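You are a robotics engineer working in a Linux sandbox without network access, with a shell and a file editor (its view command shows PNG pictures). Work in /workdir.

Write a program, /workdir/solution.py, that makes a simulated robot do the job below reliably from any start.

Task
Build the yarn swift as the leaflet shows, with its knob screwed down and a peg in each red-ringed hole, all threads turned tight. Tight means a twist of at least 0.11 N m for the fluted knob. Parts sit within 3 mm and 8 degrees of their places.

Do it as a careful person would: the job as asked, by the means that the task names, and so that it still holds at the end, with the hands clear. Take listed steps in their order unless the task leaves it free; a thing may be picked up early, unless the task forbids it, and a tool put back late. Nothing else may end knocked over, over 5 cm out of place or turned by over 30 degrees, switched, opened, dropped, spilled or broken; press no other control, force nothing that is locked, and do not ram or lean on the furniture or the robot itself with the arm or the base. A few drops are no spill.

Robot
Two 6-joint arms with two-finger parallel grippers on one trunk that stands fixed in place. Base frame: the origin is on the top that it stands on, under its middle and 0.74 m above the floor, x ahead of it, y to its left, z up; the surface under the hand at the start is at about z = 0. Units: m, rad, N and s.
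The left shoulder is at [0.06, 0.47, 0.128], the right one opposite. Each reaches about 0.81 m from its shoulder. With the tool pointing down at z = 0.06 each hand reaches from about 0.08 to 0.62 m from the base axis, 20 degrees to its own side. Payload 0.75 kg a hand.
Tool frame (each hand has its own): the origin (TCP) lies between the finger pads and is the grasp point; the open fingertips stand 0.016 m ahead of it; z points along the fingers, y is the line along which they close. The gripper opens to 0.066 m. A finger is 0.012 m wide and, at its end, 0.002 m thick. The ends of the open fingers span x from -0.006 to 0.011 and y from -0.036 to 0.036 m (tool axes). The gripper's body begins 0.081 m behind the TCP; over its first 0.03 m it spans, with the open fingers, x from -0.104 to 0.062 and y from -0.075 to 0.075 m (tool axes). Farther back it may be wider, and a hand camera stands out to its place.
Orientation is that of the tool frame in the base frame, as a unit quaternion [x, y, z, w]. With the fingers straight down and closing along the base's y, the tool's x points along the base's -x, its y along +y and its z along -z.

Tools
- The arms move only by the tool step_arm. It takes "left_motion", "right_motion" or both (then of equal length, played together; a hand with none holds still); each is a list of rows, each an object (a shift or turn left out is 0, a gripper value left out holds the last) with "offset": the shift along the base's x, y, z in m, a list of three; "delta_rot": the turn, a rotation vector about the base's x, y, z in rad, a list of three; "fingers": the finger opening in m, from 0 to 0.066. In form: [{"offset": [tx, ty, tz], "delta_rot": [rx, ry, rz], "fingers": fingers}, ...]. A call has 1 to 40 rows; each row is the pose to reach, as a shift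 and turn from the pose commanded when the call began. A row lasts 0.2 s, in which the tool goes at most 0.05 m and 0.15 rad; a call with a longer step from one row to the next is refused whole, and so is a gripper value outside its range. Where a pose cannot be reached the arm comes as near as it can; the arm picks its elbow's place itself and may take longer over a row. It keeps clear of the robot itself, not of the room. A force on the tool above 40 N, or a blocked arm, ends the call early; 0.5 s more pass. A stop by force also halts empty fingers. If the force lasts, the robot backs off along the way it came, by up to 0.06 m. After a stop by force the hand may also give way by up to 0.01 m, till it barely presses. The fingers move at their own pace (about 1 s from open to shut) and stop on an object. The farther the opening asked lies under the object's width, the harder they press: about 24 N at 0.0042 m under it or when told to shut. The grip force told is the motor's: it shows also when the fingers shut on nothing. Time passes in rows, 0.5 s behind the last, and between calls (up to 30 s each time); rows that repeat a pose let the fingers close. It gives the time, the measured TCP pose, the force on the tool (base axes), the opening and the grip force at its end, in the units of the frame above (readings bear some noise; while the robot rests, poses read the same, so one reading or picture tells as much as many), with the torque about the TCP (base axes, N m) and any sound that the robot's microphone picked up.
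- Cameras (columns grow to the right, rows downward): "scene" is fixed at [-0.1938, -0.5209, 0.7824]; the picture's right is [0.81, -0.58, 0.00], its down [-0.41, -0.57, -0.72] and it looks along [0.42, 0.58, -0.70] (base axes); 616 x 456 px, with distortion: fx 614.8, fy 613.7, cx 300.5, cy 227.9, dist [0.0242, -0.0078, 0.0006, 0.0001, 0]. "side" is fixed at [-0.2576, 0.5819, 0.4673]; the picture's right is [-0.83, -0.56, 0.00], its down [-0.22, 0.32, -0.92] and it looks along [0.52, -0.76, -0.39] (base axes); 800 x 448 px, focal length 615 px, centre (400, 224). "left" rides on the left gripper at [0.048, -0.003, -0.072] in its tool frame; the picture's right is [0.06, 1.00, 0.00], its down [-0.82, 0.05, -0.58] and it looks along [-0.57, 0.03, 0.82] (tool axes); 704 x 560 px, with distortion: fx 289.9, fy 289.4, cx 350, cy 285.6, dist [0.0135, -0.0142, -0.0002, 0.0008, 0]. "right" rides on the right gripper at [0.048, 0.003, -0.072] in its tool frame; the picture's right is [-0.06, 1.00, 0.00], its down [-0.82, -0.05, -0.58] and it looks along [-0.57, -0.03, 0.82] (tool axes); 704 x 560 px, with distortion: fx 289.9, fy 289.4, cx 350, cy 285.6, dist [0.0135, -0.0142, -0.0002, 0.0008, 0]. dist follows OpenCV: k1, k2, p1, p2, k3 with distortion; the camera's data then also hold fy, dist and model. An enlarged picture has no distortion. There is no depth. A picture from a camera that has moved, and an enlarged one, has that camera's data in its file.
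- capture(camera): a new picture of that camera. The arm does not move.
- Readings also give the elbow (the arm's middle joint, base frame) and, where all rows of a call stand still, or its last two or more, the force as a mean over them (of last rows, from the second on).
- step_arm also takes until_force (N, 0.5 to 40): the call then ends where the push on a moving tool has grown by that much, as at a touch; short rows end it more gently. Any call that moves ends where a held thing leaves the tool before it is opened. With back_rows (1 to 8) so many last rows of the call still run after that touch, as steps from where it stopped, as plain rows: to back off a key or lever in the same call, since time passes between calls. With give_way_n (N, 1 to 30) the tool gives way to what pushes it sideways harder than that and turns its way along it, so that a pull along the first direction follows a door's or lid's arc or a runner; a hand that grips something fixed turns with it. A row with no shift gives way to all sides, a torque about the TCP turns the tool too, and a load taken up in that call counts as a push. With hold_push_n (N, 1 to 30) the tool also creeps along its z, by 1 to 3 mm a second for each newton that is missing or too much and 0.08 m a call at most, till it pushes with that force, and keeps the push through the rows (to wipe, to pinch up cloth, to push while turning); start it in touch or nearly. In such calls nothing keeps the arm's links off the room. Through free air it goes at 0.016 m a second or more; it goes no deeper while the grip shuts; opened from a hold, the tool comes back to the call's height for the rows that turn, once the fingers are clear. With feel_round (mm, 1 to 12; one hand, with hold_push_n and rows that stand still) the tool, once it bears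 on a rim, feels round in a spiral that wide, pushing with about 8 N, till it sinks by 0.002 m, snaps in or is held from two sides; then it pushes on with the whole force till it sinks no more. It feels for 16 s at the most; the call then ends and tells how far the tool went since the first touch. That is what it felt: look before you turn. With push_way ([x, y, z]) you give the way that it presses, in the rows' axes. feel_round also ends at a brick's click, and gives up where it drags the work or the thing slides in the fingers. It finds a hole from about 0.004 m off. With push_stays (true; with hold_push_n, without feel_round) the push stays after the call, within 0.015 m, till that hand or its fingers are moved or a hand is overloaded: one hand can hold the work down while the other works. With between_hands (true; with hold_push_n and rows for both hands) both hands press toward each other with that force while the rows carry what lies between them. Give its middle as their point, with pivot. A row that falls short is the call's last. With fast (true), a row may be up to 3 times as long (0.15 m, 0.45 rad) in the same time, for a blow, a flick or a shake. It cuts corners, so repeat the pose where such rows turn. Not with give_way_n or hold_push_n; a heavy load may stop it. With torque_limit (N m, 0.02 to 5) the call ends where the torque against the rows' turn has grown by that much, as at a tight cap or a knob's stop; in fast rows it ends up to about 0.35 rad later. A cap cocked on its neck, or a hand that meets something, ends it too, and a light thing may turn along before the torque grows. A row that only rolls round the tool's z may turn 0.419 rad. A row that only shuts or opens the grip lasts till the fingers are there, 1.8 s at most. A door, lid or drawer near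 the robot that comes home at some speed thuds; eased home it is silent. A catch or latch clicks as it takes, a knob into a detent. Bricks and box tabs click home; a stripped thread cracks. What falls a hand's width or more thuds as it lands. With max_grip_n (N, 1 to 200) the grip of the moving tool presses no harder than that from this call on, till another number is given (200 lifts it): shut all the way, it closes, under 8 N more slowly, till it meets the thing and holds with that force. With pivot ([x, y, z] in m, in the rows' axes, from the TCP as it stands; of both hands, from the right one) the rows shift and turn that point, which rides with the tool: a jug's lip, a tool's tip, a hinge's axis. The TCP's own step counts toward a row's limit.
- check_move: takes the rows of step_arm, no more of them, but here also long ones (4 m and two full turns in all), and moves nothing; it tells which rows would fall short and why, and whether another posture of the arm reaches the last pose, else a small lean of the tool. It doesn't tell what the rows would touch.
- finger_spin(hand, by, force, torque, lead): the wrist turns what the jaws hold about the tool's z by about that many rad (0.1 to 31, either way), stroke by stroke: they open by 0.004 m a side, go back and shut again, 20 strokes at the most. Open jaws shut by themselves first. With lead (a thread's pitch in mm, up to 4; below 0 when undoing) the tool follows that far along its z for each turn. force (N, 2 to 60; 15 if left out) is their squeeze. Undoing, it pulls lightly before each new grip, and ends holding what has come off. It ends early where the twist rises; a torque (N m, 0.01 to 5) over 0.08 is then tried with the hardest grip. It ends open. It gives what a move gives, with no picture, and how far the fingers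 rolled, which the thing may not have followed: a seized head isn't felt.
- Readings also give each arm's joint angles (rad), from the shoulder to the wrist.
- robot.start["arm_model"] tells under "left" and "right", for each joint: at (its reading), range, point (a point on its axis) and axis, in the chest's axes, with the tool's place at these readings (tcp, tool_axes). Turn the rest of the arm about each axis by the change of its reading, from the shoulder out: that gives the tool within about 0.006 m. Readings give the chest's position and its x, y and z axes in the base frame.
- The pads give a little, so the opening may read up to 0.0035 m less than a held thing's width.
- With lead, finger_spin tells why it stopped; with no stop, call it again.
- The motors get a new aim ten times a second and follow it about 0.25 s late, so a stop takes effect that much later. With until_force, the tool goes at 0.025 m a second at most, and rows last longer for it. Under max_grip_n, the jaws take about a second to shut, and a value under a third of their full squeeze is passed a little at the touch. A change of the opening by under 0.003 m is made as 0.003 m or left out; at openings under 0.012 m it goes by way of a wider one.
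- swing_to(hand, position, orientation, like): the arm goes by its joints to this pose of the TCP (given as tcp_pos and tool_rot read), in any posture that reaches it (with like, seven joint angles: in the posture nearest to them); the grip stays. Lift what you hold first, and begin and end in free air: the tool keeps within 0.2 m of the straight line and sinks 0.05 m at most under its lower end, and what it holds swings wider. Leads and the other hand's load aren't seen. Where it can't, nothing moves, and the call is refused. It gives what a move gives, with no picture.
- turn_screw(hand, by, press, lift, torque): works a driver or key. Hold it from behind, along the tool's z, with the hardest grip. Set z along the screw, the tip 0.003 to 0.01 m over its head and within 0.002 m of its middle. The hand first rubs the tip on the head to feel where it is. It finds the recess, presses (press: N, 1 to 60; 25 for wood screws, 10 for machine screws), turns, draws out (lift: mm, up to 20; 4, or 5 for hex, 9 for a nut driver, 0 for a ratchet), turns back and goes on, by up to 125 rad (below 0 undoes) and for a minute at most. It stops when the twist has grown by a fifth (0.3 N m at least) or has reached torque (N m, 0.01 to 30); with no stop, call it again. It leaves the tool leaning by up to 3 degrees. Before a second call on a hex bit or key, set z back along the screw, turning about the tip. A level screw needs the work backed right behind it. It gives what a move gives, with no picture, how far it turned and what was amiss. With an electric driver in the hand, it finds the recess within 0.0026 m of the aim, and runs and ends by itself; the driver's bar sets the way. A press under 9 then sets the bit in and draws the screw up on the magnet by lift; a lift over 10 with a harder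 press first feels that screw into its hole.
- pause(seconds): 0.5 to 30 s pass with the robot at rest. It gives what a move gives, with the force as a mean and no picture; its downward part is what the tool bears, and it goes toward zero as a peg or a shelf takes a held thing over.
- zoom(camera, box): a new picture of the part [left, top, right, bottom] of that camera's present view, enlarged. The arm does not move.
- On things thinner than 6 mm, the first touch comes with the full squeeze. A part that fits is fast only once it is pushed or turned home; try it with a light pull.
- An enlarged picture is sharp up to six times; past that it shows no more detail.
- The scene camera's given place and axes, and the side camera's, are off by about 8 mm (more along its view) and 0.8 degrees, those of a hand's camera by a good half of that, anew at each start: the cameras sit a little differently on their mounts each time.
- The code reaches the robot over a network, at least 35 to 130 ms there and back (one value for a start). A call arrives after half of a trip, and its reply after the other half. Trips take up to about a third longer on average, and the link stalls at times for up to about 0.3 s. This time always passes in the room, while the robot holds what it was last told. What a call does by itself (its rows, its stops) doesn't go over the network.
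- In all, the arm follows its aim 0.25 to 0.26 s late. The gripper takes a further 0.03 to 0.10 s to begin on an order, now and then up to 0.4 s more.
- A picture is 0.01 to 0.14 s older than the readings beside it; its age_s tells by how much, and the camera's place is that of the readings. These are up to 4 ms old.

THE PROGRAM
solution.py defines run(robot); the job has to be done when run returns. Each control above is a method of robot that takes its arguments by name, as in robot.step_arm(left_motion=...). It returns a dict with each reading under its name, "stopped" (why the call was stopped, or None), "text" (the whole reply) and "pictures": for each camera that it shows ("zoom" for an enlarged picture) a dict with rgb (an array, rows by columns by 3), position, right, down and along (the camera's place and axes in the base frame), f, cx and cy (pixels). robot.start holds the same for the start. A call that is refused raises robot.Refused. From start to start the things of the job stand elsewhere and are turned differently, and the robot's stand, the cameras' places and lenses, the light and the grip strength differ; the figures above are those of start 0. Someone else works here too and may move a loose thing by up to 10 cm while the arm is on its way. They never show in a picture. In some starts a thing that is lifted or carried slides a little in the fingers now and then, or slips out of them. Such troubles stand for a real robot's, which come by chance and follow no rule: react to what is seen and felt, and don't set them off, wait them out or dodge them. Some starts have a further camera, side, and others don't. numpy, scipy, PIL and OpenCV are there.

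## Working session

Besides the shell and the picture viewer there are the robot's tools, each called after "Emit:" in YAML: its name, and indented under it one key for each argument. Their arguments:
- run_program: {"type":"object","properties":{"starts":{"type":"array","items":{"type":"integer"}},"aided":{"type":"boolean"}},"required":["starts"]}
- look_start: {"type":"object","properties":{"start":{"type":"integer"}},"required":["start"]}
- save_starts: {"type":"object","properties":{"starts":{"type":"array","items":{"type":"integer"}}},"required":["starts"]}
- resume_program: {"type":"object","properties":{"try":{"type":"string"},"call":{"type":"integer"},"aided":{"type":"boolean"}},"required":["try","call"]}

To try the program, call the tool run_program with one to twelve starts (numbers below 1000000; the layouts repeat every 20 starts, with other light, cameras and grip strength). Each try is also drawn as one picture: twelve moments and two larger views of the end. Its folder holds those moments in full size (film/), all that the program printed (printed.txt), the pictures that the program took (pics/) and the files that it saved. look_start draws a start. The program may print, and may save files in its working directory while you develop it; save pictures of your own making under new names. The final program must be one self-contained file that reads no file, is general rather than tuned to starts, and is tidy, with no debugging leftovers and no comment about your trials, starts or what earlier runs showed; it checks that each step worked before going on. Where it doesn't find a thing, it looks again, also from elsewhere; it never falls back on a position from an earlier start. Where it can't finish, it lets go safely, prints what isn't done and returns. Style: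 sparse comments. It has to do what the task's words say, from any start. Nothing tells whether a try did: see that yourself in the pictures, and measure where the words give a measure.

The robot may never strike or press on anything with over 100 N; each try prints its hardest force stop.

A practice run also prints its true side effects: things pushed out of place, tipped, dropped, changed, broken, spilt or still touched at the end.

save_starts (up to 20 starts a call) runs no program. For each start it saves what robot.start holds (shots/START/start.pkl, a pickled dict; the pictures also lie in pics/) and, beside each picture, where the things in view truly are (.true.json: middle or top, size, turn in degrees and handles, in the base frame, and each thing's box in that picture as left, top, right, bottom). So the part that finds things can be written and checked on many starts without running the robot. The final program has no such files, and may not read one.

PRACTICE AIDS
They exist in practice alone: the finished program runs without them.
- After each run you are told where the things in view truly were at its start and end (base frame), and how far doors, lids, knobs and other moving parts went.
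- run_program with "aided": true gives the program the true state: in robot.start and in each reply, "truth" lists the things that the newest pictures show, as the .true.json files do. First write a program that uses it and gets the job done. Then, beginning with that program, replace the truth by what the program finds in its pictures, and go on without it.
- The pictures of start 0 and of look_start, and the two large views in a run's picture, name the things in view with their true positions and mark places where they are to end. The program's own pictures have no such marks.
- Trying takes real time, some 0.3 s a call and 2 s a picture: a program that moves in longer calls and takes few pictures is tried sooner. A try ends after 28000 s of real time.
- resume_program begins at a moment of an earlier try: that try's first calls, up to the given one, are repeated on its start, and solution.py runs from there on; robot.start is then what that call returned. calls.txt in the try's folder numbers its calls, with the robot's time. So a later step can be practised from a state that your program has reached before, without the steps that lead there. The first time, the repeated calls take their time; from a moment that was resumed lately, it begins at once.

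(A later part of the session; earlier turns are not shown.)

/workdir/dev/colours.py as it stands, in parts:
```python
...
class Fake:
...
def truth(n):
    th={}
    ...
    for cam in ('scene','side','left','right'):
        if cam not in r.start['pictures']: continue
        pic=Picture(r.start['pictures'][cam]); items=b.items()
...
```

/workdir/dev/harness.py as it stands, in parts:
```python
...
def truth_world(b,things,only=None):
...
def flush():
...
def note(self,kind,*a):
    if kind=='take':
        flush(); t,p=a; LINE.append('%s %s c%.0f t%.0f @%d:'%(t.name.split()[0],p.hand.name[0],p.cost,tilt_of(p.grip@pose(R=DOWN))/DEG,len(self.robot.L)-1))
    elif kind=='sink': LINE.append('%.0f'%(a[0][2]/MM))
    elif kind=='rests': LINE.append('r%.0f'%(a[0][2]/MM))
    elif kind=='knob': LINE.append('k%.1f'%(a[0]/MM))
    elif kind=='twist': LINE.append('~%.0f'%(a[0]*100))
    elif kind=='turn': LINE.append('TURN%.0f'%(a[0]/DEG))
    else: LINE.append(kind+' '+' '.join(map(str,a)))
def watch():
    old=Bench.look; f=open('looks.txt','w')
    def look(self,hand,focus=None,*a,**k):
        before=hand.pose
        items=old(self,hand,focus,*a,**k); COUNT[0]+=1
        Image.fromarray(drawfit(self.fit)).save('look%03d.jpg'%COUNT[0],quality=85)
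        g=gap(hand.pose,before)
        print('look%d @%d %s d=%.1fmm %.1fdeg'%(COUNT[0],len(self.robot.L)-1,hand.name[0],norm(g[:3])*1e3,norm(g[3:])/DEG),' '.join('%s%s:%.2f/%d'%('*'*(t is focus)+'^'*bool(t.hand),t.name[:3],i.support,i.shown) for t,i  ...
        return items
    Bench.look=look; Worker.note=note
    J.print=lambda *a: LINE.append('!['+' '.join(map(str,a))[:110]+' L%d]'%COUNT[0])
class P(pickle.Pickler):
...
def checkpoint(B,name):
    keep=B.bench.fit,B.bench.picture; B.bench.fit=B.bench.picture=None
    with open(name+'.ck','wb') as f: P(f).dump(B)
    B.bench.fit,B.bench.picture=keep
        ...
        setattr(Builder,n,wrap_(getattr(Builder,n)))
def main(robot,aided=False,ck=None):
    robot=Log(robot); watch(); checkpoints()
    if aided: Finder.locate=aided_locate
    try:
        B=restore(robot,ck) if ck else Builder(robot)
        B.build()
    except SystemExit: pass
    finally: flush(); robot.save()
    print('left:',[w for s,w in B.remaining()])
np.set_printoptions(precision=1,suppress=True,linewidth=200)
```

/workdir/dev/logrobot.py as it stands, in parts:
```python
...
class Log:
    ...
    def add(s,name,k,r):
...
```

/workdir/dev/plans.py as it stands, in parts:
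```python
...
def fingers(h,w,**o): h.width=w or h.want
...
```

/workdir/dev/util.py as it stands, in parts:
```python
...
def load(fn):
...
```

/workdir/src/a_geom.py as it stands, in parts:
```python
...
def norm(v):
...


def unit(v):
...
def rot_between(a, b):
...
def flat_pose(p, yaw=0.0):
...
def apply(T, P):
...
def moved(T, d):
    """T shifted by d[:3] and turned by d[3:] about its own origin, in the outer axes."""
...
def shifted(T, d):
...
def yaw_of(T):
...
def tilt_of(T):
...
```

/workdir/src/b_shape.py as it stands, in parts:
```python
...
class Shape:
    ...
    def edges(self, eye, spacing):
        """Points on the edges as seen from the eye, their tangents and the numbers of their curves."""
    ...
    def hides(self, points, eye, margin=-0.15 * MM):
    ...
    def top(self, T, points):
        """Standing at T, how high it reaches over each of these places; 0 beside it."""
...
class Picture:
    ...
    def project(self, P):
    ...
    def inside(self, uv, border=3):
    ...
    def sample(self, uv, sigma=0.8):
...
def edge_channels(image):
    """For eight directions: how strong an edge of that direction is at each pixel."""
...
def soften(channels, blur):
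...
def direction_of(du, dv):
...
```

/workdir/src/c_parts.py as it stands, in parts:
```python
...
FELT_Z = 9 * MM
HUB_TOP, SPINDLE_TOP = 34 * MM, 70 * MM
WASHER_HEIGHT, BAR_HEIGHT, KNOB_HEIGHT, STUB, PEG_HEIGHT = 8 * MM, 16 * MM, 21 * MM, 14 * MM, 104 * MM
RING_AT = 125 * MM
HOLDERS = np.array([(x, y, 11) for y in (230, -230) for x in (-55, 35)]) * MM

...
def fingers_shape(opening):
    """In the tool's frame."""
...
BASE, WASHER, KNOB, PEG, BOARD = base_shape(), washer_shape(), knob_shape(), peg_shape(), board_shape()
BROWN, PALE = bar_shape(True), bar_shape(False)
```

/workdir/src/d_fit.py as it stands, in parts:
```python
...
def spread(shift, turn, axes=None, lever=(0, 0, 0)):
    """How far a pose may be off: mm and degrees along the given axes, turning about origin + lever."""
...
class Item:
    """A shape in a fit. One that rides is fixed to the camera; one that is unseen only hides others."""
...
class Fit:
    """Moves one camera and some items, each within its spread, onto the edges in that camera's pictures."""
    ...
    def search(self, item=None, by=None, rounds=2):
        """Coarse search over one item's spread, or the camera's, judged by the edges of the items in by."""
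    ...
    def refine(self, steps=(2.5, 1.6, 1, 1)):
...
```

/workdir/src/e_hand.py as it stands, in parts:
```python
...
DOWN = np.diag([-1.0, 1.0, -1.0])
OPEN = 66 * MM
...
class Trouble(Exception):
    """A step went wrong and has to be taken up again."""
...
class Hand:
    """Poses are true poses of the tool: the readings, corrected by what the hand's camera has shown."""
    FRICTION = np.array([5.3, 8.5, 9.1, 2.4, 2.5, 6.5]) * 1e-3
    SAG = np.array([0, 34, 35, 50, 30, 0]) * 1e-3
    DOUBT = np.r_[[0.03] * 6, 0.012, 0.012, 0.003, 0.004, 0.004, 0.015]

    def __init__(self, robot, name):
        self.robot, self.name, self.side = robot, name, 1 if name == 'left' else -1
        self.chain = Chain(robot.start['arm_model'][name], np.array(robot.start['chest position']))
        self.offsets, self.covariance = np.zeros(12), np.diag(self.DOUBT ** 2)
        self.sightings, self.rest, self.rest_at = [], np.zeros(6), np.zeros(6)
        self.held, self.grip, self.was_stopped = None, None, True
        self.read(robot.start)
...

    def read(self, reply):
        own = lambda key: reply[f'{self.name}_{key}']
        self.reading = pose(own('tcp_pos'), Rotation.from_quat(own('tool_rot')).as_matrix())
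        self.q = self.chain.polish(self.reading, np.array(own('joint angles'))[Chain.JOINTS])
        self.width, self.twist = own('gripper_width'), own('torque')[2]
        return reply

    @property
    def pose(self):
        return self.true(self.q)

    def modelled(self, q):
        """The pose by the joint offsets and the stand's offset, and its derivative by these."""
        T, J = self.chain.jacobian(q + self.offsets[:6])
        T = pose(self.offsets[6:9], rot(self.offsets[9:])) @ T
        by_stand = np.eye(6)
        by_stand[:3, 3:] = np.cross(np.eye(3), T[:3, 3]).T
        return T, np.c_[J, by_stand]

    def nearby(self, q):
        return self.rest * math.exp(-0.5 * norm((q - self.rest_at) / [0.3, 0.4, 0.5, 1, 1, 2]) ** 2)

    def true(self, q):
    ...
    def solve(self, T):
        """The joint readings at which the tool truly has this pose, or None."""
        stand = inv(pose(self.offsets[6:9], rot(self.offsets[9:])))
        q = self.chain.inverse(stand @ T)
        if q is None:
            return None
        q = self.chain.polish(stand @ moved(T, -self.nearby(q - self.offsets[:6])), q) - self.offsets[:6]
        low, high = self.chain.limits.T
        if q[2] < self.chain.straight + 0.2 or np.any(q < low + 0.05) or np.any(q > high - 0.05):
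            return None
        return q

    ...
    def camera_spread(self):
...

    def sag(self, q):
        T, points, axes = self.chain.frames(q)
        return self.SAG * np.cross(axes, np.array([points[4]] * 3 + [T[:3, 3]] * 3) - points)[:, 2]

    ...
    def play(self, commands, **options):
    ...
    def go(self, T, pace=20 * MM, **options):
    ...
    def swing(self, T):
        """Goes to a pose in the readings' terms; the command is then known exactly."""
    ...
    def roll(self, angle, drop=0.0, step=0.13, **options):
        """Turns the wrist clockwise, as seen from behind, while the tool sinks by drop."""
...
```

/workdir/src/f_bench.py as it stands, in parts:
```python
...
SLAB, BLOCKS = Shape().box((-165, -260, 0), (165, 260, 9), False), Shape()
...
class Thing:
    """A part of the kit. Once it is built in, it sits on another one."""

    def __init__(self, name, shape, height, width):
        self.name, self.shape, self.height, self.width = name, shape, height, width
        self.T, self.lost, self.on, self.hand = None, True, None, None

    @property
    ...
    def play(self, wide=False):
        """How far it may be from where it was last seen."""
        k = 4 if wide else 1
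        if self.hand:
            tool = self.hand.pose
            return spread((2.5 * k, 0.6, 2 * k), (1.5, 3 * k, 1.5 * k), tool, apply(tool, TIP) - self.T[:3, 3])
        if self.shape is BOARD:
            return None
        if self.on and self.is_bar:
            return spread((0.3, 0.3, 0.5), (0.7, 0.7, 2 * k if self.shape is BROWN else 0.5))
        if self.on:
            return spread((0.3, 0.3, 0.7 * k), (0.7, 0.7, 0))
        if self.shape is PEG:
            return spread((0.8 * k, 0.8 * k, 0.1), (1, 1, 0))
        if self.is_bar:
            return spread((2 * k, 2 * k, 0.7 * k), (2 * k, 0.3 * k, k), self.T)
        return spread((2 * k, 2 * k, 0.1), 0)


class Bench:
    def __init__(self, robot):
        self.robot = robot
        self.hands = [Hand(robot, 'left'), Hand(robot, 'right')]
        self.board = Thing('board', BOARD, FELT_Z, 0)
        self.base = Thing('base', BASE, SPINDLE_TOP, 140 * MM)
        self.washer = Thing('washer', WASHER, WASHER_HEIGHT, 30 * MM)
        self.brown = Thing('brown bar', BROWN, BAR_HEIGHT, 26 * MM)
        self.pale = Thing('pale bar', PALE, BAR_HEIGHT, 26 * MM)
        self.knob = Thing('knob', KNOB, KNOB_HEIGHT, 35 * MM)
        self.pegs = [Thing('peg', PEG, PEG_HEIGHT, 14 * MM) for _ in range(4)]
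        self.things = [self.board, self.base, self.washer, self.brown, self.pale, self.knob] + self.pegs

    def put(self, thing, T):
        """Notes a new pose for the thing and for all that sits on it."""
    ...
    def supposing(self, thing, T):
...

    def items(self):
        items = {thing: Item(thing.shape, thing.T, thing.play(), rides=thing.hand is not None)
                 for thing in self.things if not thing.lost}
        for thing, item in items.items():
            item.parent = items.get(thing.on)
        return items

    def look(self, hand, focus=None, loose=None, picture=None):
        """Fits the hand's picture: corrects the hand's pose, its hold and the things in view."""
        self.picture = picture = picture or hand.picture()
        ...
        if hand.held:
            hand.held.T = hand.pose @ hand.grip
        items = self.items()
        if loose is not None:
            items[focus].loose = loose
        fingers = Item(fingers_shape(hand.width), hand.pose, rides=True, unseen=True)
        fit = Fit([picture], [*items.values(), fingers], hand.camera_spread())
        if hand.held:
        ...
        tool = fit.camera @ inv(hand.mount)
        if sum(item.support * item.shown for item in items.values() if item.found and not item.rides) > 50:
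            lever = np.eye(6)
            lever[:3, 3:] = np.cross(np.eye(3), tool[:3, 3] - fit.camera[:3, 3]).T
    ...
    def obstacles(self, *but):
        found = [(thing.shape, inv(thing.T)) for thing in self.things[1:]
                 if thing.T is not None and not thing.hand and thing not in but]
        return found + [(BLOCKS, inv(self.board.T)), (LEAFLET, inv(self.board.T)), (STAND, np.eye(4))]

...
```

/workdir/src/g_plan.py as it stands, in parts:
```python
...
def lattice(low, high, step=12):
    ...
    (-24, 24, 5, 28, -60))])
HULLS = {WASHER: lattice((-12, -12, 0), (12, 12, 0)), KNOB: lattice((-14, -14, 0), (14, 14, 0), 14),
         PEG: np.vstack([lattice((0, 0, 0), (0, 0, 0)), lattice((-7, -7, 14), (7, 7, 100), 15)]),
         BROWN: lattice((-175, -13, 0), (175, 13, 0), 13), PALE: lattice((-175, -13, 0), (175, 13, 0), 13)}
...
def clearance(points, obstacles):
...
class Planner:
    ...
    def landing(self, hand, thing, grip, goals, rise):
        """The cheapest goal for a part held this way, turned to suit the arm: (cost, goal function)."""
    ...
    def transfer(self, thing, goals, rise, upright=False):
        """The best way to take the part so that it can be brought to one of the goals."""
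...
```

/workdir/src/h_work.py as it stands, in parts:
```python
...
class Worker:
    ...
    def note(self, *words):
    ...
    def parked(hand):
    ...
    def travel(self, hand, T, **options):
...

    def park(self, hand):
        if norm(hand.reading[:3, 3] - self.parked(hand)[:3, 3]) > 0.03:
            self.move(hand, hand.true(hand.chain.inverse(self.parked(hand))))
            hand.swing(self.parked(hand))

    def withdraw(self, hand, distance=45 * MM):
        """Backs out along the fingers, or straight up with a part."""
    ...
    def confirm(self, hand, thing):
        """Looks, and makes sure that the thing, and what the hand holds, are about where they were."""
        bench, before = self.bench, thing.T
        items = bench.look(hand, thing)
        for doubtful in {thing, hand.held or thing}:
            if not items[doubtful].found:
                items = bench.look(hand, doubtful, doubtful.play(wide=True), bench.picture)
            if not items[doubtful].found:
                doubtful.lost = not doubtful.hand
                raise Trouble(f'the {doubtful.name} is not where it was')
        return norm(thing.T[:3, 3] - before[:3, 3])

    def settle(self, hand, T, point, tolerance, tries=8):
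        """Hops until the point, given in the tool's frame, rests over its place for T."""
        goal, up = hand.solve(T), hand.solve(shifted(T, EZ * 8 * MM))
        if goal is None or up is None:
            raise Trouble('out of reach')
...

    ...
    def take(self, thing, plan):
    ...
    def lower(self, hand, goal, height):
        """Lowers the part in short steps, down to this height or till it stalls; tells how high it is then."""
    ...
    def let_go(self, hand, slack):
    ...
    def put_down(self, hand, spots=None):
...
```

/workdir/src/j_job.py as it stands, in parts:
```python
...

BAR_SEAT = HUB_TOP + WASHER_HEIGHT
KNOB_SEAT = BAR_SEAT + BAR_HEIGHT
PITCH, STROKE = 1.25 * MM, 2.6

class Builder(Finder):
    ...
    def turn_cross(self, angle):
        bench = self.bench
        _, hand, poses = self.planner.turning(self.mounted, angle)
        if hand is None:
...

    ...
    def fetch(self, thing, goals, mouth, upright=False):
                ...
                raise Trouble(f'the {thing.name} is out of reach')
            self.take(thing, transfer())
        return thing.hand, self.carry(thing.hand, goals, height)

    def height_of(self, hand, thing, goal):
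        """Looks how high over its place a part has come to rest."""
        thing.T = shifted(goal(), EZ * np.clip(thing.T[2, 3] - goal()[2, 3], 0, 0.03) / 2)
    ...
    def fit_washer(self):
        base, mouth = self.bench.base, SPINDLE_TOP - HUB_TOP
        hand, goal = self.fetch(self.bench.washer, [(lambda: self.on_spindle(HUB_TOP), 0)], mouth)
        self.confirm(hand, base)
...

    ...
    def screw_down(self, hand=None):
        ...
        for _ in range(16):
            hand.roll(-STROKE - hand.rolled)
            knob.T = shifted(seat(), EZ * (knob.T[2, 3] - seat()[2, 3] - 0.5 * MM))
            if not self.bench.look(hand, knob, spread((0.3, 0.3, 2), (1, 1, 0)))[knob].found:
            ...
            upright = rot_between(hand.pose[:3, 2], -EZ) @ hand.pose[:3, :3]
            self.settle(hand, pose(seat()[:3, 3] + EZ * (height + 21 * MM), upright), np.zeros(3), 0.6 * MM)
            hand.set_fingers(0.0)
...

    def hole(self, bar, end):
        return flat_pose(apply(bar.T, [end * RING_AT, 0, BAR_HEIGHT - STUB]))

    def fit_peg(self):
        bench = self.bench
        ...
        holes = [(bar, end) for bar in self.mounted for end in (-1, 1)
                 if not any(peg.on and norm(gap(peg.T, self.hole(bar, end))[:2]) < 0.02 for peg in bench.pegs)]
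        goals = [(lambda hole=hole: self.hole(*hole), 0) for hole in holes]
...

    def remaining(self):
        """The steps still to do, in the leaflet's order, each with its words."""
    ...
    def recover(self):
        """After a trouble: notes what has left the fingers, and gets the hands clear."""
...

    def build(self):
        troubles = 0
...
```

```bash
cd /workdir && cp -r src src_v2 && python - <<'EOF'
import re
def sub(fn,a,b,n=1):
    s=open(fn).read(); assert s.count(a)>=1,(fn,a); open(fn,'w').write(s.replace(a,b) if n==0 else s.replace(a,b,n))
f='src/c_parts.py'
sub(f,"RING_AT = 125 * MM\n","RING_AT, OTHER_HOLES = 125 * MM, (95 * MM, 155 * MM)\nBAR_SEAT = HUB_TOP + WASHER_HEIGHT\nKNOB_SEAT = BAR_SEAT + BAR_HEIGHT\n")
sub('src/j_job.py',"BAR_SEAT = HUB_TOP + WASHER_HEIGHT\nKNOB_SEAT = BAR_SEAT + BAR_HEIGHT\n","")
sub('src/j_job.py','''    @property
    def mounted(self):
        return [bar for bar in (self.bench.brown, self.bench.pale) if bar.on]

    def on_spindle(self, height, yaw=0.0):
        return flat_pose(self.bench.base.T[:3, 3] + EZ * height, yaw)

''','')
sub('src/j_job.py','''    def hole(self, bar, end):
        return flat_pose(apply(bar.T, [end * RING_AT, 0, BAR_HEIGHT - STUB]))

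''','')
sub('src/j_job.py','self.mounted','self.bench.mounted',0)
sub('src/j_job.py','self.on_spindle','self.bench.on_spindle',0)
sub('src/j_job.py','self.hole(','self.bench.hole(',0)
sub('src/j_job.py','for bar in self.bench.mounted for end in (-1, 1)','for bar in self.bench.mounted for end in (-RING_AT, RING_AT)')

f='src/f_bench.py'
s=open(f).read()
s=s.replace('''    def __init__(self, name, shape, height, width):
        self.name, self.shape, self.height, self.width = name, shape, height, width
        self.T, self.lost, self.on, self.hand = None, True, None, None
''','''    def __init__(self, name, shape, height, width, face, tint):
        """face: the height of the outline that it shows from above; tint: ranges of green/red and blue/green."""
        self.name, self.shape, self.height, self.width = name, shape, height, width * MM
        self.face, self.tint = face * MM, np.array(tint)
        self.T, self.lost, self.on, self.hand = None, True, None, None

    def tinted(self, rgb):
        ratios = (rgb[..., 1:] + 1) / (rgb[..., :2] + 1)
        return np.all((ratios > self.tint[:, 0]) & (ratios < self.tint[:, 1]), axis=-1)

    @property
    def known(self):
        return not self.lost and (self.on is None or self.on.known)

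    @property
    def lying(self):
        return tilt_of(self.T) > 50 * DEG
''')
s=s.replace('''        if self.shape is PEG:
            return spread((0.8 * k''','''        if self.lying:
            return spread((2 * k, 2 * k, 0.7 * k), 1.5 * k, lever=self.T[:3, 2] * self.height / 2)
        if self.shape is PEG:
            return spread((0.8 * k''')
s=s.replace("return spread((2 * k, 2 * k, 0.1), 0)","return spread((2 * k, 2 * k, 0.1), 0)")
a=s.index("        self.board = Thing('board'"); b=s.index("        self.things = [")
s=s[:a]+'''        self.board = Thing('board', BOARD, FELT_Z, 330, 8.7, ((1.03, 1.7), (0.6, 0.96)))
        self.base = Thing('base', BASE, SPINDLE_TOP, 140, 23, ((0.5, 0.92), (0.55, 1.0)))
        self.washer = Thing('washer', WASHER, WASHER_HEIGHT, 30, 8, ((0.55, 1.0), (0.1, 0.6)))
        self.brown = Thing('brown bar', BROWN, BAR_HEIGHT, 26, 16, ((0.45, 0.7), (0.5, 0.92)))
        self.pale = Thing('pale bar', PALE, BAR_HEIGHT, 26, 16, ((0.7, 1.03), (0.6, 0.98)))
        self.knob = Thing('knob', KNOB, KNOB_HEIGHT, 35, 18, ((0.5, 0.9), (0.6, 0.97)))
        self.pegs = [Thing('peg', PEG, PEG_HEIGHT, 14, 9, ((0.62, 1.08), (0.55, 1.1))) for _ in range(4)]
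'''+s[b:]
s=s.replace("self.things = [self.board, self.base, self.washer, self.brown, self.pale, self.knob] + self.pegs\n",
'''self.things = [self.board, self.base, self.brown, self.pale, self.washer, self.knob] + self.pegs
        self.picture, self.anchored = None, False

    @property
    def mounted(self):
        return [bar for bar in (self.brown, self.pale) if bar.on]

    def on_spindle(self, height, yaw=0.0):
        return flat_pose(self.base.T[:3, 3] + EZ * height, yaw)

    @staticmethod
    def hole(bar, along):
        return flat_pose(apply(bar.T, [along, 0, BAR_HEIGHT - STUB]))
''')
s=s.replace('''    def items(self):
        items = {thing: Item(thing.shape, thing.T, thing.play(), rides=thing.hand is not None)
                 for thing in self.things if not thing.lost}''','''    def items(self, hand=None):
        items = {thing: Item(thing.shape, thing.T, thing.play(), rides=thing.hand is not None)
                 for thing in self.things if thing.known and thing.hand in (None, hand)}''')
s=s.replace("        items = self.items()\n","        items = self.items(hand)\n")
s=s.replace('''        fingers = Item(fingers_shape(hand.width), hand.pose, rides=True, unseen=True)
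        fit = Fit([picture], [*items.values(), fingers], hand.camera_spread())''','''        fit = Fit([picture], [*items.values(), hand.fingers()], hand.camera_spread())''')
s=s.replace('''        if sum(item.support * item.shown for item in items.values() if item.found and not item.rides) > 50:
''','''        self.anchored = sum(item.support * item.shown for item in items.values() if item.found and not item.rides) > 50
        if self.anchored:
''')
s=s.replace("if thing.T is not None and not thing.hand and thing not in but]","if thing.known and not thing.hand and thing not in but]")
open(f,'w').write(s)

f='src/e_hand.py'
sub(f,'''    def sag(self, q):''','''    def fingers(self):
        return Item(fingers_shape(self.width), self.pose, rides=True, unseen=True)

    def sag(self, q):''')
sub(f,"0.012, 0.012, 0.003, 0.004, 0.004, 0.015]","0.018, 0.018, 0.003, 0.004, 0.004, 0.02]")
sub(f,"self.chain.straight + 0.2 or","self.chain.straight + 0.14 or")
EOF
cat > src/i_find.py <<'EOF'
from h_work import *

# ---------------------------------------------------------------- finding the parts

ON_ITS_SIDE = pose((-PEG_HEIGHT / 2, 0, 9 * MM), rot(EY * math.pi / 2))


class Overhead:
    """A picture redrawn from straight above, true to scale for what lies at one height."""
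    CELL, RIM = 2 * MM, 160

    def __init__(self, picture, height):
        x, y = np.meshgrid(np.arange(-0.02, 0.62, self.CELL), np.arange(-0.56, 0.56, self.CELL))
        self.places = np.dstack([x, y, np.full_like(x, height)])
        uv = picture.project(self.places)
        self.rgb, self.seen = picture.sample(uv), picture.inside(uv)

    def matches(self, thing, attitude, yaws):
        """Level poses, the likeliest first, at which the thing's outline and colour show."""
        points, tangents, _ = thing.shape.edges(apply(inv(attitude), EZ), 4 * MM + thing.width / 25)
        points, tangents = apply(attitude, points), tangents @ attitude[:3, :3].T
        keep = (np.abs(points[:, 2] - thing.face) < 5.5 * MM) & (np.abs(tangents[:, 2]) < 0.5)
        points, tangents, inner = points[keep], tangents[keep], face_points(thing, attitude)
        maps = np.concatenate([soften(edge_channels(self.rgb), 3), [thing.tinted(self.rgb) - 0.5]]) * self.seen
        maps = np.pad(maps.astype(np.float32), ((0, 0), (self.RIM, self.RIM), (self.RIM, self.RIM)))
        rows, columns = self.seen.shape
        best, best_yaw = np.full((rows, columns), -1.0, np.float32), np.zeros((rows, columns))
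        for yaw in yaws:
            R, score = rot(EZ * yaw), np.zeros((rows, columns), np.float32)
            ways = direction_of(*np.cross(EZ, tangents @ R.T)[:, :2].T)
            for places, channels, weight in ((inner, [8] * len(inner), 0.3 * len(points) / len(inner)), (points, ways, 1)):
                for channel, (i, j, _) in zip(channels, np.round(places @ R.T / self.CELL).astype(int) + self.RIM):
                    score += maps[channel, j:j + rows, i:i + columns]
                score *= weight
            best_yaw[score > best] = yaw
            best = np.maximum(best, score)
        peaks = np.argwhere((best == ndimage.maximum_filter(best, 9)) & (best > 0.15 * len(points)))
        return [flat_pose(self.places[j, i], best_yaw[j, i]) for j, i in sorted(peaks, key=lambda at: -best[tuple(at)])]


def face_points(thing, attitude):
    """Some points spread over the side of the thing that shows from above."""
    points = lattice((-240, -240, 0), (240, 240, 0), 6)
    points[:, 2] = thing.shape.top(attitude, points)
    points = points[np.abs(points[:, 2] - thing.face) < 9 * MM - 2 * MM * (thing.shape is not PEG)]
    return points[np.random.default_rng(0).permutation(len(points))[:40]]


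class Finder(Worker):
    def find_board(self, picture, camera_loose):
        bench = self.bench
        for match in Overhead(picture, FELT_Z).matches(bench.board, np.eye(4), np.arange(-30, 31) * DEG)[:3]:
            picture.pose = picture.given
            board = Item(BOARD, shifted(match, -EZ * FELT_Z), spread((15, 15, 0), (0, 0, 2)))
            pegs = [Item(PEG, board.T @ pose(p), parent=board) for p in HOLDERS]
            fit = Fit([picture], [board, *pegs], camera_loose)
            if fit.search(board, [board, *pegs]).search().refine() and board.found:
                for thing, item in zip([bench.board] + bench.pegs, fit.items):
                    thing.T, thing.lost = item.T, False
                return

    def resting(self, thing, T):
        """How the thing comes to lie if it is let down from T."""
        bench, points = self.bench, HULLS[thing.shape] @ T[:3, :3].T
        under = [(other.shape, other.T) for other in bench.things[1:6] if other.known and not other.hand]
        ground = np.max([shape.top(at, points + T[:3, 3]) for shape, at in [(SLAB, bench.board.T)] + under], axis=0)
        plane = np.c_[np.ones(len(points)), points[:, :2]]
        z, *slope = linprog(plane.mean(0), -plane, points[:, 2] - ground, bounds=[(0, 1), (-0.4, 0.4), (-0.4, 0.4)]).x
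        return pose([*T[:2, 3], z], rot_between(unit([*slope, 1]), EZ) @ T[:3, :3])

    def seats(self, thing):
        """Where a part may sit in the swift as built so far, or in a holder: (pose, what it is built onto)."""
        bench = self.bench
        if thing.shape is PEG:
            seats = [(bench.board.T @ pose(p), None) for p in HOLDERS]
            for bar, along, end in product(bench.mounted, (RING_AT, *OTHER_HOLES), (-1, 1)):
                seats += [(bench.hole(bar, along * end), bar if along == RING_AT else None)] * bar.known
            return seats
        if not bench.base.known:
            return []
        if thing is bench.washer:
            return [(bench.on_spindle(HUB_TOP), bench.base)]
        if thing is bench.brown and bench.washer.on:
            return [(bench.on_spindle(BAR_SEAT, k * 18 * DEG), bench.base) for k in range(20)]
        if thing is bench.pale and bench.brown.on and bench.brown.known:
            return [(bench.on_spindle(BAR_SEAT, yaw_of(bench.brown.T) + math.pi / 2), bench.brown)]
        if thing is bench.knob and bench.pale.on:
            return [(bench.on_spindle(KNOB_SEAT + 6 * MM), bench.base)]
        return []

    def strays(self, thing, picture):
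        """Poses, loose on the board or the table, that the picture suggests."""
        attitude = ON_ITS_SIDE if thing.shape is PEG else np.eye(4)
        yaws = np.arange(0, 180, 1.5) if thing.is_bar else np.arange(0, 360, 6) if thing.shape is PEG else [0]
        eye, poses = picture.pose[:3, 3], []
        for match in Overhead(picture, FELT_Z + thing.face).matches(thing, attitude, np.array(yaws) * DEG)[:25]:
            seen, level = match[:3, 3], match[2, 3]
            for _ in range(2):
                at = shifted(match, (eye - seen) * (level - seen[2]) / (eye[2] - seen[2]))
                T = self.resting(thing, at @ attitude)
                level = (T @ inv(attitude))[2, 3] + thing.face
            middle = apply(T, EZ * thing.height / 2)[None]
            if level < 0.075 and clearance(middle, self.bench.obstacles(thing)) > min(thing.height, thing.width) / 4:
                poses.append(T)
        return poses[:6]

    def judge(self, thing, T, mate, picture, hand):
        """Fits the thing, and what sits on it, from this pose on: (merit, pose, mate)."""
        was, thing.on, thing.lost = thing.on, mate, False
        with self.bench.supposing(thing, T):
            items = self.bench.items(hand)
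            items[thing].loose = thing.play(wide=True)
        thing.on, thing.lost = was, True
        own = [item for other, item in items.items() if items[thing] in item.lineage]
        for item in items.values():
            item.unseen = item not in own
        fit = Fit([picture], [*items.values()] + ([hand.fingers()] if hand else []))
        fit.search(items[thing], own).refine()
        shown = sum(item.shown for item in own)
        if not items[thing].found or not (mate or self.coloured(thing, items[thing].T, fit)):
            return 0.0, None, None
        return sum(item.support * item.shown for item in own) / (shown + 8), items[thing].T, mate

    @staticmethod
    def coloured(thing, T, fit):
        picture = fit.pictures[0]
        points = apply(T, [EZ * z * MM for z in range(30, 90, 6)] if thing.shape is PEG else face_points(thing, np.eye(4)))
        keep = picture.inside(picture.project(points))
        for item in fit.items:
            if item.unseen:
                keep &= ~item.shape.hides(apply(inv(item.T), points), apply(inv(item.T), fit.camera[:3, 3]))
        return keep.any() and thing.tinted(picture.sample(picture.project(points[keep])[None])).mean() > 0.5

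    def seek(self, picture, hand=None):
        """Looks for the lost things in a picture whose camera has been fitted; returns those found."""
        bench, found = self.bench, set()
        for thing in bench.things[1:]:
            if not thing.lost:
                continue
            taken = [other.T[:3, 3] for other in bench.pegs if other.known and thing.shape is PEG]
            guesses = [seat for seat in self.seats(thing) if all(norm(seat[0][:3, 3] - p) > 0.01 for p in taken)]
            if not (thing.on and thing.is_bar):
                guesses += [(T, None) for T in self.strays(thing, picture)]
            merit, T, mate = max((self.judge(thing, *guess, picture, hand) for guess in guesses),
                                 key=lambda verdict: verdict[0], default=(0.0, None, None))
            self.note('seek', thing, merit, T, hand)
            if merit > 0.5:
                bench.put(thing, T)
                thing.lost, thing.on = False, mate
                found.add(thing)
        return found

    def glance(self, camera):
        """Takes hints from a fixed camera."""
        bench, loose = self.bench, spread(10, 0.9)
        if bench.board.lost:
            self.find_board(Picture(self.robot.capture(camera=camera)['pictures'][camera]), loose)
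        if bench.board.lost or not any(thing.lost for thing in bench.things):
            return
        whole = Picture(self.robot.start['pictures'][camera])
        uv = whole.project(apply(bench.board.T, lattice((-240, -400, 0), (200, 400, 60), 800)))
        box = np.clip([uv.min(0), uv.max(0)], 0, [whole.width, whole.height]).astype(int)
        picture = Picture(self.robot.zoom(camera=camera, box=box.ravel().tolist())['pictures']['zoom'])
        Fit([picture], list(bench.items().values()), loose).search().refine()
        self.seek(picture)

    def view(self, spot, hands):
        """Brings a hand's camera over this spot, and returns that hand; None if neither gets there."""
        turns = [(rot(EZ * yaw * DEG) @ rot(-EY * tilt * DEG) @ DOWN, (tilt / 20) ** 2 + (yaw / 90) ** 2)
                 for yaw in range(-90, 91, 30) for tilt in (0, 15, 30)]
        poses = [(pose([*spot[:2], 0] - R[:, 2] * 0.21, R), cost) for R, cost in turns]
        ways = [(*self.planner.best(hand, poses, OPEN, self.bench.obstacles(), 0.0), hand) for hand in hands]
        cost, k, hand = min(ways, key=lambda way: way[0] + 5 * bool(way[2].held))
        if cost == math.inf:
            return None
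        self.travel(hand, poses[k][0])
        return hand

    def survey(self, hand):
        """Looks with this hand from where it is; returns the things that it makes sure of."""
        bench = self.bench
        items = bench.look(hand)
        if not bench.anchored:
            return set()
        sure = {thing for thing, item in items.items() if item.found}
        for thing, item in items.items():
            if item.missing and not thing.hand:
                bench.lose(thing)
        return sure | self.seek(bench.picture, hand)

    def first_survey(self):
        """Finds the board, and lets each hand learn its true pose over it."""
        bench, sure = self.bench, set()
        for hand in bench.hands:
            hand.swing(self.parked(hand))
        for camera in self.fixed_cameras:
            self.glance(camera)
        for hand in bench.hands:
            if bench.board.lost:
                hand.swing(pose([0.24, 0.15 * hand.side, 0.27], DOWN))
                self.find_board(Picture(self.robot.capture(camera=hand.name)['pictures'][hand.name]), spread(6, 3))
                hand.swing(self.parked(hand))
        if bench.board.lost:
            raise Trouble('the board is nowhere to be seen')
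        for hand, (x, y) in product(bench.hands, ((0.02, 0.19), (-0.03, 0.06))):
            if self.view(apply(bench.board.T, [x, y * hand.side, 0]), [hand]):
                sure |= self.survey(hand)
        bench.recentre()
        return sure

    @property
    def fixed_cameras(self):
        return [camera for camera in ('scene', 'side') if camera in self.robot.start['pictures']]

    def locate(self):
        """Looks, from more and more places, till a hand's camera has shown each thing that was lost."""
        bench = self.bench
        wanted = {thing for thing in bench.things[1:6] + bench.pegs * bench.board.known if thing.lost}
        if bench.board.lost:
            wanted -= self.first_survey()
        elif wanted:
            for hand in bench.hands:
                if not self.is_parked(hand):
                    wanted -= self.survey(hand)
            if wanted:
                for hand in bench.hands:
                    self.park(hand)
                for camera in self.fixed_cameras:
                    self.glance(camera)
        raster = list(apply(bench.board.T, lattice((-150, -300, 0), (110, 300, 0), 150)))
        visited = []
        while True:
            wanted |= {thing for thing in bench.things if thing.lost}
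            if not wanted:
                return
            hints = [thing.T[:3, 3] for thing in bench.things if thing in wanted and thing.T is not None]
            spots = hints + sorted(raster, key=lambda spot: norm(spot - (hints or [bench.board.T[:3, 3]])[0]))
            spots = [spot for spot in spots if all(norm((spot - old)[:2]) > 0.04 for old in visited)]
            if not spots:
                raise Trouble('not found: ' + ', '.join(thing.name for thing in wanted))
            visited.append(spots[0])
            hand = self.view(spots[0], bench.hands)
            if hand:
                wanted -= self.survey(hand)
EOF
python - <<'EOF'
def sub(fn,a,b,n=1):
    s=open(fn).read(); assert s.count(a)>=1,(fn,a); open(fn,'w').write(s.replace(a,b) if n==0 else s.replace(a,b,n))
f='/workdir/src/f_bench.py'
sub(f,'''    def items(self, hand=None):''','''    def lose(self, thing):
        """A part of the cross that has gone from its place tells that the cross has turned."""
        if thing.is_bar and thing.on:
            thing = self.brown
        thing.lost = True
        if thing is self.base and self.mounted:
            self.brown.lost = True

    def recentre(self):
        """Shifts the map so that the robot stands at its origin, as both hands have found it."""
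        offset = np.mean([hand.offsets[6:] for hand in self.hands], axis=0) * [1, 1, 0, 0, 0, 1]
        back = inv(moved(np.eye(4), offset))
        for thing in self.things:
            if thing.T is not None:
                thing.T = back @ thing.T
        for hand in self.hands:
            hand.offsets[6:] -= offset
            hand.sightings = [(q, back @ T, covariance) for q, T, covariance in hand.sightings]

    def items(self, hand=None):''')
f='/workdir/src/h_work.py'
sub(f,'''    def park(self, hand):
        if norm(hand.reading[:3, 3] - self.parked(hand)[:3, 3]) > 0.03:
''','''    def is_parked(self, hand):
        return norm(hand.reading[:3, 3] - self.parked(hand)[:3, 3]) < 0.03

    def park(self, hand):
        if not self.is_parked(hand):
''')
s=open(f).read(); a=s.index("        bench, before = self.bench, thing.T"); b=s.index("    def settle(")
s=s[:a]+'''        bench, before = self.bench, thing.T
        items = bench.look(hand, thing)
        doubts = [other for other, item in items.items() if item.missing and bench.anchored or
                  other in (thing, hand.held) and not item.found and item.shown > 25]
        for doubtful in doubts:
            if not items[doubtful].found:
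                items = bench.look(hand, doubtful, doubtful.play(wide=True), bench.picture)
            if not items[doubtful].found and items[doubtful].shown > 25:
                if not doubtful.hand:
                    bench.lose(doubtful)
                raise Trouble(f'the {doubtful.name} is not where it was')
        return norm(thing.T[:3, 3] - before[:3, 3])

'''+s[b:]
open(f,'w').write(s)
sub('/workdir/src/g_plan.py',"HULLS = {WASHER","HULLS = {BASE: lattice((-50, -50, 0), (50, 50, 0), 50), WASHER")
EOF
cat > dev/det.py <<'EOF'
"""Detector on the start pictures of the fixed cameras."""
from colours import *
import time
def err(t,ref):
    return norm((t.T[:3,3]-ref.T[:3,3])[:2])/MM
def nt(s,kind,*a):
    if kind=='seek': M[a[0]]=a[1]
Worker.note=nt
for n in map(int,sys.argv[2:]) if sys.argv[2:] else list(range(20))+list(range(40,60)):
    r=Fake(n); cam=sys.argv[1]; t0=time.time(); M={}
    if cam not in r.start['pictures']: continue
    F=Finder(r); b=F.bench; ref=Bench(r); truth_world(ref,truth(n))
    pic=Picture(r.start['pictures'][cam]); F.find_board(pic,spread(10,0.9))
    if b.board.lost: print(n,'NO BOARD'); continue
    F.seek(pic); S=ref.board.T@inv(b.board.T); out=[]
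    for t,u in zip(b.things[1:6],ref.things[1:6]):
        if t.lost: out.append('%s --(%.2f)'%(t.name[:3],M[t]))
        else:
            g=gap(S@t.T,u.T); e=norm(g[:3])/MM
            out.append('%s %s%.0f(%.2f)'%(t.name[:3],'!!'*(e>12),e,M[t])+(' t%.0f/%.0f'%(tilt_of(t.T)/DEG,tilt_of(u.T)/DEG) if t.is_bar and max(tilt_of(t.T),tilt_of(u.T))>2*DEG else ''))
    print(n,'board %.0fmm'%err(b.board,ref.board),'|'.join(out),'%.1fs'%(time.time()-t0),flush=True)
EOF
cd dev && time python det.py scene
```

```text
0 board 7mm bas 1(0.78)|bro 0(0.87)|pal 1(0.88)|was --(0.00)|kno 1(0.63) 4.9s
1 board 10mm bas 0(0.83)|bro 3(0.82)|pal 4(0.90)|was --(0.00)|kno 1(0.65) 5.3s
2 board 2mm bas 0(0.80)|bro 2(0.69)|pal 2(0.87) t3/0|was --(0.00)|kno 1(0.73) 5.0s
3 board 11mm bas 0(0.82)|bro 1(0.87) t11/11|pal 1(0.87)|was --(0.00)|kno 1(0.68) 5.5s
4 board 13mm bas 1(0.85)|bro 1(0.84)|pal 1(0.91)|was --(0.00)|kno --(0.41) 6.0s
5 board 8mm bas 0(0.79)|bro 4(0.88)|pal 1(0.92)|was --(0.00)|kno 1(0.67) 5.1s
6 board 2mm bas 1(0.81)|bro 1(0.86) t7/7|pal 1(0.86)|was --(0.00)|kno 1(0.67) 4.8s
7 board 7mm bas 0(0.81)|bro 1(0.80)|pal 3(0.82)|was --(0.00)|kno 1(0.71) 4.5s
8 board 1mm bas 1(0.81)|bro 0(0.87)|pal 2(0.88)|was --(0.00)|kno 1(0.62) 4.4s
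9 board 13mm bas 0(0.83)|bro 0(0.81)|pal 2(0.90)|was --(0.00)|kno 1(0.65) 4.5s
10 board 13mm bas 1(0.82)|bro 2(0.79) t9/12|pal 3(0.86)|was --(0.00)|kno !!366(0.58) 4.4s
11 board 15mm bas 0(0.77)|bro 1(0.80) t3/2|pal 3(0.87) t3/0|was --(0.00)|kno !!425(0.53) 4.5s
12 board 8mm bas 1(0.81)|bro 1(0.81) t5/7|pal 1(0.85)|was --(0.00)|kno 1(0.59) 4.6s
13 board 20mm bas 0(0.77)|bro 2(0.85)|pal 1(0.79)|was --(0.00)|kno 1(0.60) 4.6s
14 board 10mm bas 1(0.84)|bro 1(0.87)|pal 2(0.81)|was --(0.00)|kno 1(0.66) 4.3s
15 board 12mm bas 1(0.79)|bro 3(0.84)|pal 1(0.88)|was --(0.00)|kno 1(0.63) 4.2s
16 board 6mm bas 1(0.74)|bro 2(0.88) t10/7|pal 2(0.86)|was --(0.00)|kno 2(0.70) 4.2s
17 board 12mm bas 0(0.83)|bro 1(0.83) t7/8|pal 4(0.87)|was --(0.00)|kno 1(0.66) 4.2s
18 board 11mm bas 0(0.75)|bro 1(0.82)|pal 2(0.77)|was --(0.00)|kno 1(0.54) 4.2s
19 board 5mm bas 0(0.80)|bro 0(0.88)|pal 1(0.88)|was --(0.00)|kno !!87(0.56) 4.1s
40 board 18mm bas 1(0.79)|bro 0(0.86)|pal 1(0.88)|was --(0.00)|kno 1(0.65) 4.1s
41 board 17mm bas 1(0.81)|bro 2(0.82)|pal 1(0.87)|was --(0.00)|kno 1(0.62) 4.1s
42 board 8mm bas 0(0.92)|bro --(0.00)|pal !!242(0.84) t6/0|was 0(0.74)|kno 1(0.65) 4.0s
43 board 9mm bas 0(0.86)|bro 1(0.76) t10/11|pal 3(0.91) t11/0|was --(0.00)|kno 1(0.62) 3.9s
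44 board 13mm bas 1(0.80)|bro 0(0.70)|pal 1(0.83) t2/0|was --(0.00)|kno --(0.00) 4.1s
45 board 18mm bas 1(0.75)|bro 1(0.84)|pal 1(0.88)|was --(0.00)|kno 1(0.63) 3.9s
46 board 6mm bas 0(0.76)|bro 0(0.90) t7/7|pal 1(0.91)|was --(0.00)|kno 1(0.61) 4.1s
47 board 11mm bas 0(0.89)|bro 1(0.82)|pal 1(0.80)|was --(0.00)|kno 1(0.56) 4.1s
48 board 19mm bas 0(0.75)|bro 0(0.81)|pal 2(0.84)|was --(0.00)|kno 1(0.58) 3.9s
49 board 21mm bas 0(0.77)|bro 1(0.82)|pal --(0.00)|was --(0.00)|kno --(0.00) 3.9s
50 board 8mm bas 1(0.86)|bro 2(0.86) t6/12|pal 1(0.87)|was --(0.00)|kno 1(0.74) 4.2s
51 board 12mm bas 0(0.80)|bro 1(0.88) t3/2|pal 1(0.81)|was --(0.00)|kno --(0.46) 4.2s
52 board 12mm bas 1(0.86)|bro --(0.00)|pal 5(0.91)|was 1(0.75)|kno 2(0.63) 4.0s
53 board 1mm bas 0(0.85)|bro 1(0.83)|pal 3(0.91) t6/0|was 0(0.74)|kno 1(0.69) 4.2s
54 board 23mm bas 0(0.87)|bro 2(0.88)|pal 9(0.77)|was --(0.00)|kno --(0.46) 4.2s
55 board 10mm bas 1(0.83)|bro 3(0.84)|pal 1(0.88)|was --(0.00)|kno 1(0.63) 4.4s
56 board 8mm bas 1(0.83)|bro 1(0.90) t7/7|pal 2(0.89)|was --(0.00)|kno 2(0.59) 4.2s
57 board 5mm bas 1(0.80)|bro 0(0.82) t7/8|pal 1(0.86)|was --(0.00)|kno 1(0.61) 4.3s
58 board 7mm bas 0(0.84)|bro 1(0.90)|pal 2(0.90)|was --(0.00)|kno --(0.49) 4.3s
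59 board 11mm bas 0(0.83)|bro 4(0.76)|pal 4(0.89) t3/0|was 0(0.69)|kno --(0.00) 4.2s
real	2m56.118s
user	4m5.045s
sys	0m2.497s
```

```bash
cd /workdir && cat > dev/ed.py <<'EOF'
def sub(fn,a,b,n=1):
    fn='/workdir/'+fn; s=open(fn).read(); assert s.count(a)>=1,(fn,a); open(fn,'w').write(s.replace(a,b) if n==0 else s.replace(a,b,n))
def cut(fn,start,end,new):
    fn='/workdir/'+fn; s=open(fn).read(); a=s.index(start); b=s.index(end,a) if end else len(s); open(fn,'w').write(s[:a]+new+s[b:])
EOF
cd dev && python - <<'EOF'
from ed import *
f='src/i_find.py'
cut(f,"    @staticmethod\n    def coloured","    def seek(",'''    @staticmethod
    def coloured(thing, item, fit):
        picture = fit.pictures[0]
        points = apply(item.T, np.outer(np.arange(30, 90, 6), EZ * MM) if thing.shape is PEG else face_points(thing, np.eye(4)))
        keep = picture.inside(picture.project(points))
        for other in fit.items:
            if other is not item:
                keep &= ~other.shape.hides(apply(inv(other.T), points), apply(inv(other.T), fit.camera[:3, 3]))
        return keep.any() and thing.tinted(picture.sample(picture.project(points[keep])[None])).mean() > 0.5

''')
sub(f,"self.coloured(thing, items[thing].T, fit)","self.coloured(thing, items[thing], fit)")
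sub(f,'''        sure = {thing for thing, item in items.items() if item.found}
        for thing, item in items.items():
            if item.missing and not thing.hand:
                bench.lose(thing)
        return sure | self.seek(bench.picture, hand)
''','''        sure = set()
        for thing, item in items.items():
            if thing.hand or thing is bench.board:
                continue
            if item.missing or item.found and thing.is_bar and not (thing.on or self.coloured(thing, item, bench.fit)):
                bench.lose(thing)
            elif item.found:
                sure.add(thing)
        return sure | self.seek(bench.picture, hand)
''')
sub(f,"wanted = {thing for thing in bench.things[1:6] + bench.pegs * bench.board.known if thing.lost}","wanted = {thing for thing in bench.things[1:] if thing.lost}")
sub('src/f_bench.py',"self.picture, self.anchored = None, False","self.picture, self.fit, self.anchored = None, None, False")
sub('src/h_work.py',"if item.missing and bench.anchored or\n","if item.missing and bench.anchored and other is not bench.board or\n")
f='src/j_job.py'
sub(f,'''            self.take(thing, transfer())
''','''            self.take(thing, transfer())
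        if planner.landing(thing.hand, thing, inv(thing.hand.grip), goals, height + 5 * MM)[0] == math.inf:
            self.put_down(thing.hand)
            raise Trouble(f'the {thing.name} has to be taken differently')
''')
sub(f,'''            hand.roll(-STROKE - hand.rolled)
''','''            hand.go(shifted(hand.aimed, EZ * 5 * MM))
            hand.roll(-STROKE - hand.rolled)
''')
sub(f,"(height + 21 * MM), upright)","(height + 22 * MM), upright)")
cut(f,"    def build(self):",None,'''    def clear_away(self):
        """Puts down what is still held, and draws both hands back."""
        for hand in self.bench.hands:
            try:
                if hand.held:
                    try:
                        self.put_down(hand)
                    except Trouble:
                        self.set_down_here(hand)
                self.park(hand)
            except (Trouble, self.robot.Refused) as trouble:
                print(f'The {hand.name} hand stays where it is: {trouble}')

    def build(self):
        troubles = []
        while troubles.count(len(self.remaining())) < 8 and len(troubles) < 40:
            try:
                if troubles:
                    self.recover()
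                self.locate()
                while self.remaining():
                    self.remaining()[0][0]()
                break
            except (Trouble, self.robot.Refused) as trouble:
                print(f'Starting over from here: {trouble}')
                troubles.append(len(self.remaining()))
        if self.bench.board.known:
            self.clear_away()
        for _, words in self.remaining():
            print(f'Not done: {words}')


def run(robot):
    Builder(robot).build()
''')
s=open('/workdir/src/h_work.py').read()
s+='''
    def set_down_here(self, hand):
        """Lowers the part where it is, till it stalls, and lets go."""
        below = flat_pose([*hand.held.T[:2, 3], 0])
        self.lower(hand, lambda: below, 0.0)
        self.let_go(hand, 14 * MM)
        self.withdraw(hand)
'''
open('/workdir/src/h_work.py','w').write(s)
f='dev/harness.py'
sub(f,"    elif kind=='turn'","    elif kind=='seek':\n        if a[1]>0.3: LINE.append('{%s %s%.2f %s}'%(a[0].name[:3],a[3].name[0] if a[3] else 'F',a[1],(a[2][:3,3]/MM).round().astype(int).tolist()))\n    elif kind=='turn'")
sub(f,"' '.join(map(str,a))[:110]","' '.join(map(str,a)).replace('Starting over from here: ','')[:110]")
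sub(f,"    keep=B.bench.fit,B.bench.picture;","    keep=B.bench.fit,B.bench.picture;")
sub(f,"def main(robot,aided=False,ck=None):","def main(robot,aided=False,ck=None,only=None):")
sub(f,"        B.build()\n","        if only: only(B)\n        else: B.build()\n")
sub(f,"    print('left:',[w for s,w in B.remaining()])","    print('left:',len(B.remaining()),'calls',len(robot.L))")
EOF
cat > /workdir/solution.py <<'EOF'
import sys; sys.path[:0]=['/workdir/src','/workdir/dev']
from harness import *
def only(B):
    try: B.locate()
    except Trouble as e: print('TROUBLE',e)
    flush(); b=B.bench; ref=Bench(B.robot); th={}
    for _,_,r in B.robot.L:
        for t in r.get('truth',[]): th[t['name']+str(t['centre'])*('peg' in t['name'])]=t
    truth_world(ref,th.values()); S=ref.board.T@inv(b.board.T)
    print('board',gap(b.board.T,ref.board.T)[[0,1,5]]*[1e3,1e3,57],[(t.name[:3],round(norm(gap(S@t.T,u.T)[:3])*1e3),round(tilt_of(t.T)/DEG),round(tilt_of(u.T)/DEG)) for t,u in zip(b.things[1:6],ref.things[1:6]) if t.known and u.T is not None])
def run(robot): main(robot,only=only)
EOF
python -c "
import pickle
for n in list(range(20))+list(range(40,60)):
    d=pickle.load(open(f'/workdir/shots/{n}/start.pkl','rb')); print([round(v,2) for v in d['left_tcp_pos']],[round(v,2) for v in d['right_tcp_pos']],end=' | ')
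" | head -c 1500
```

```text
[0.29, 0.01, 0.22] [0.35, -0.38, 0.26] | [0.34, 0.08, 0.22] [0.29, -0.21, 0.3] | [0.29, 0.03, 0.26] [0.28, -0.22, 0.29] | [0.34, 0.09, 0.22] [0.34, -0.25, 0.26] | [0.35, 0.04, 0.23] [0.32, -0.27, 0.31] | [0.33, 0.12, 0.26] [0.35, -0.22, 0.23] | [0.34, 0.08, 0.22] [0.31, -0.17, 0.29] | [0.29, 0.03, 0.27] [0.29, -0.2, 0.28] | [0.35, 0.06, 0.23] [0.36, -0.32, 0.25] | [0.35, 0.07, 0.22] [0.3, -0.19, 0.28] | [0.4, 0.47, 0.29] [0.32, -0.42, 0.29] | [0.29, -0.0, 0.23] [0.29, -0.21, 0.32] | [0.32, 0.15, 0.23] [0.31, -0.16, 0.23] | [0.29, 0.02, 0.23] [0.41, -0.41, 0.25] | [0.32, 0.14, 0.23] [0.32, -0.16, 0.23] | [0.31, 0.17, 0.23] [0.33, -0.14, 0.27] | [0.4, 0.61, 0.21] [0.3, -0.29, 0.32] | [0.34, 0.09, 0.22] [0.3, -0.19, 0.26] | [0.34, 0.08, 0.22] [0.35, -0.23, 0.23] | [0.4, 0.47, 0.24] [0.35, -0.31, 0.25] | [0.29, 0.01, 0.22] [0.37, -0.47, 0.27] | [0.34, 0.1, 0.23] [0.31, -0.17, 0.26] | [0.29, 0.03, 0.26] [0.38, -0.25, 0.23] | [0.34, 0.11, 0.23] [0.36, -0.21, 0.23] | [0.29, 0.01, 0.23] [0.29, -0.3, 0.32] | [0.33, 0.13, 0.23] [0.36, -0.2, 0.23] | [0.34, 0.08, 0.22] [0.3, -0.18, 0.27] | [0.28, 0.07, 0.27] [0.34, -0.24, 0.23] | [0.29, 0.03, 0.23] [0.35, -0.22, 0.23] | [0.34, 0.1, 0.23] [0.31, -0.17, 0.23] | [0.4, 0.47, 0.26] [0.34, -0.39, 0.26] | [0.35, 0.06, 0.22] [0.28, -0.22, 0.3] | [0.33, 0.14, 0.26] [0.31, -0.18, 0.28] | [0.29, 0.02, 0.23] [0.28, -0.22, 0.3] | [0.32, 0.14, 0.26] [0.31, -0.16, 0.23] | [0.31, 0.17, 0.28] [0.32, -0.15, 0.23] | [0.29, 0.01, 0.23] [0.39, -0.37, 0.23] |
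```

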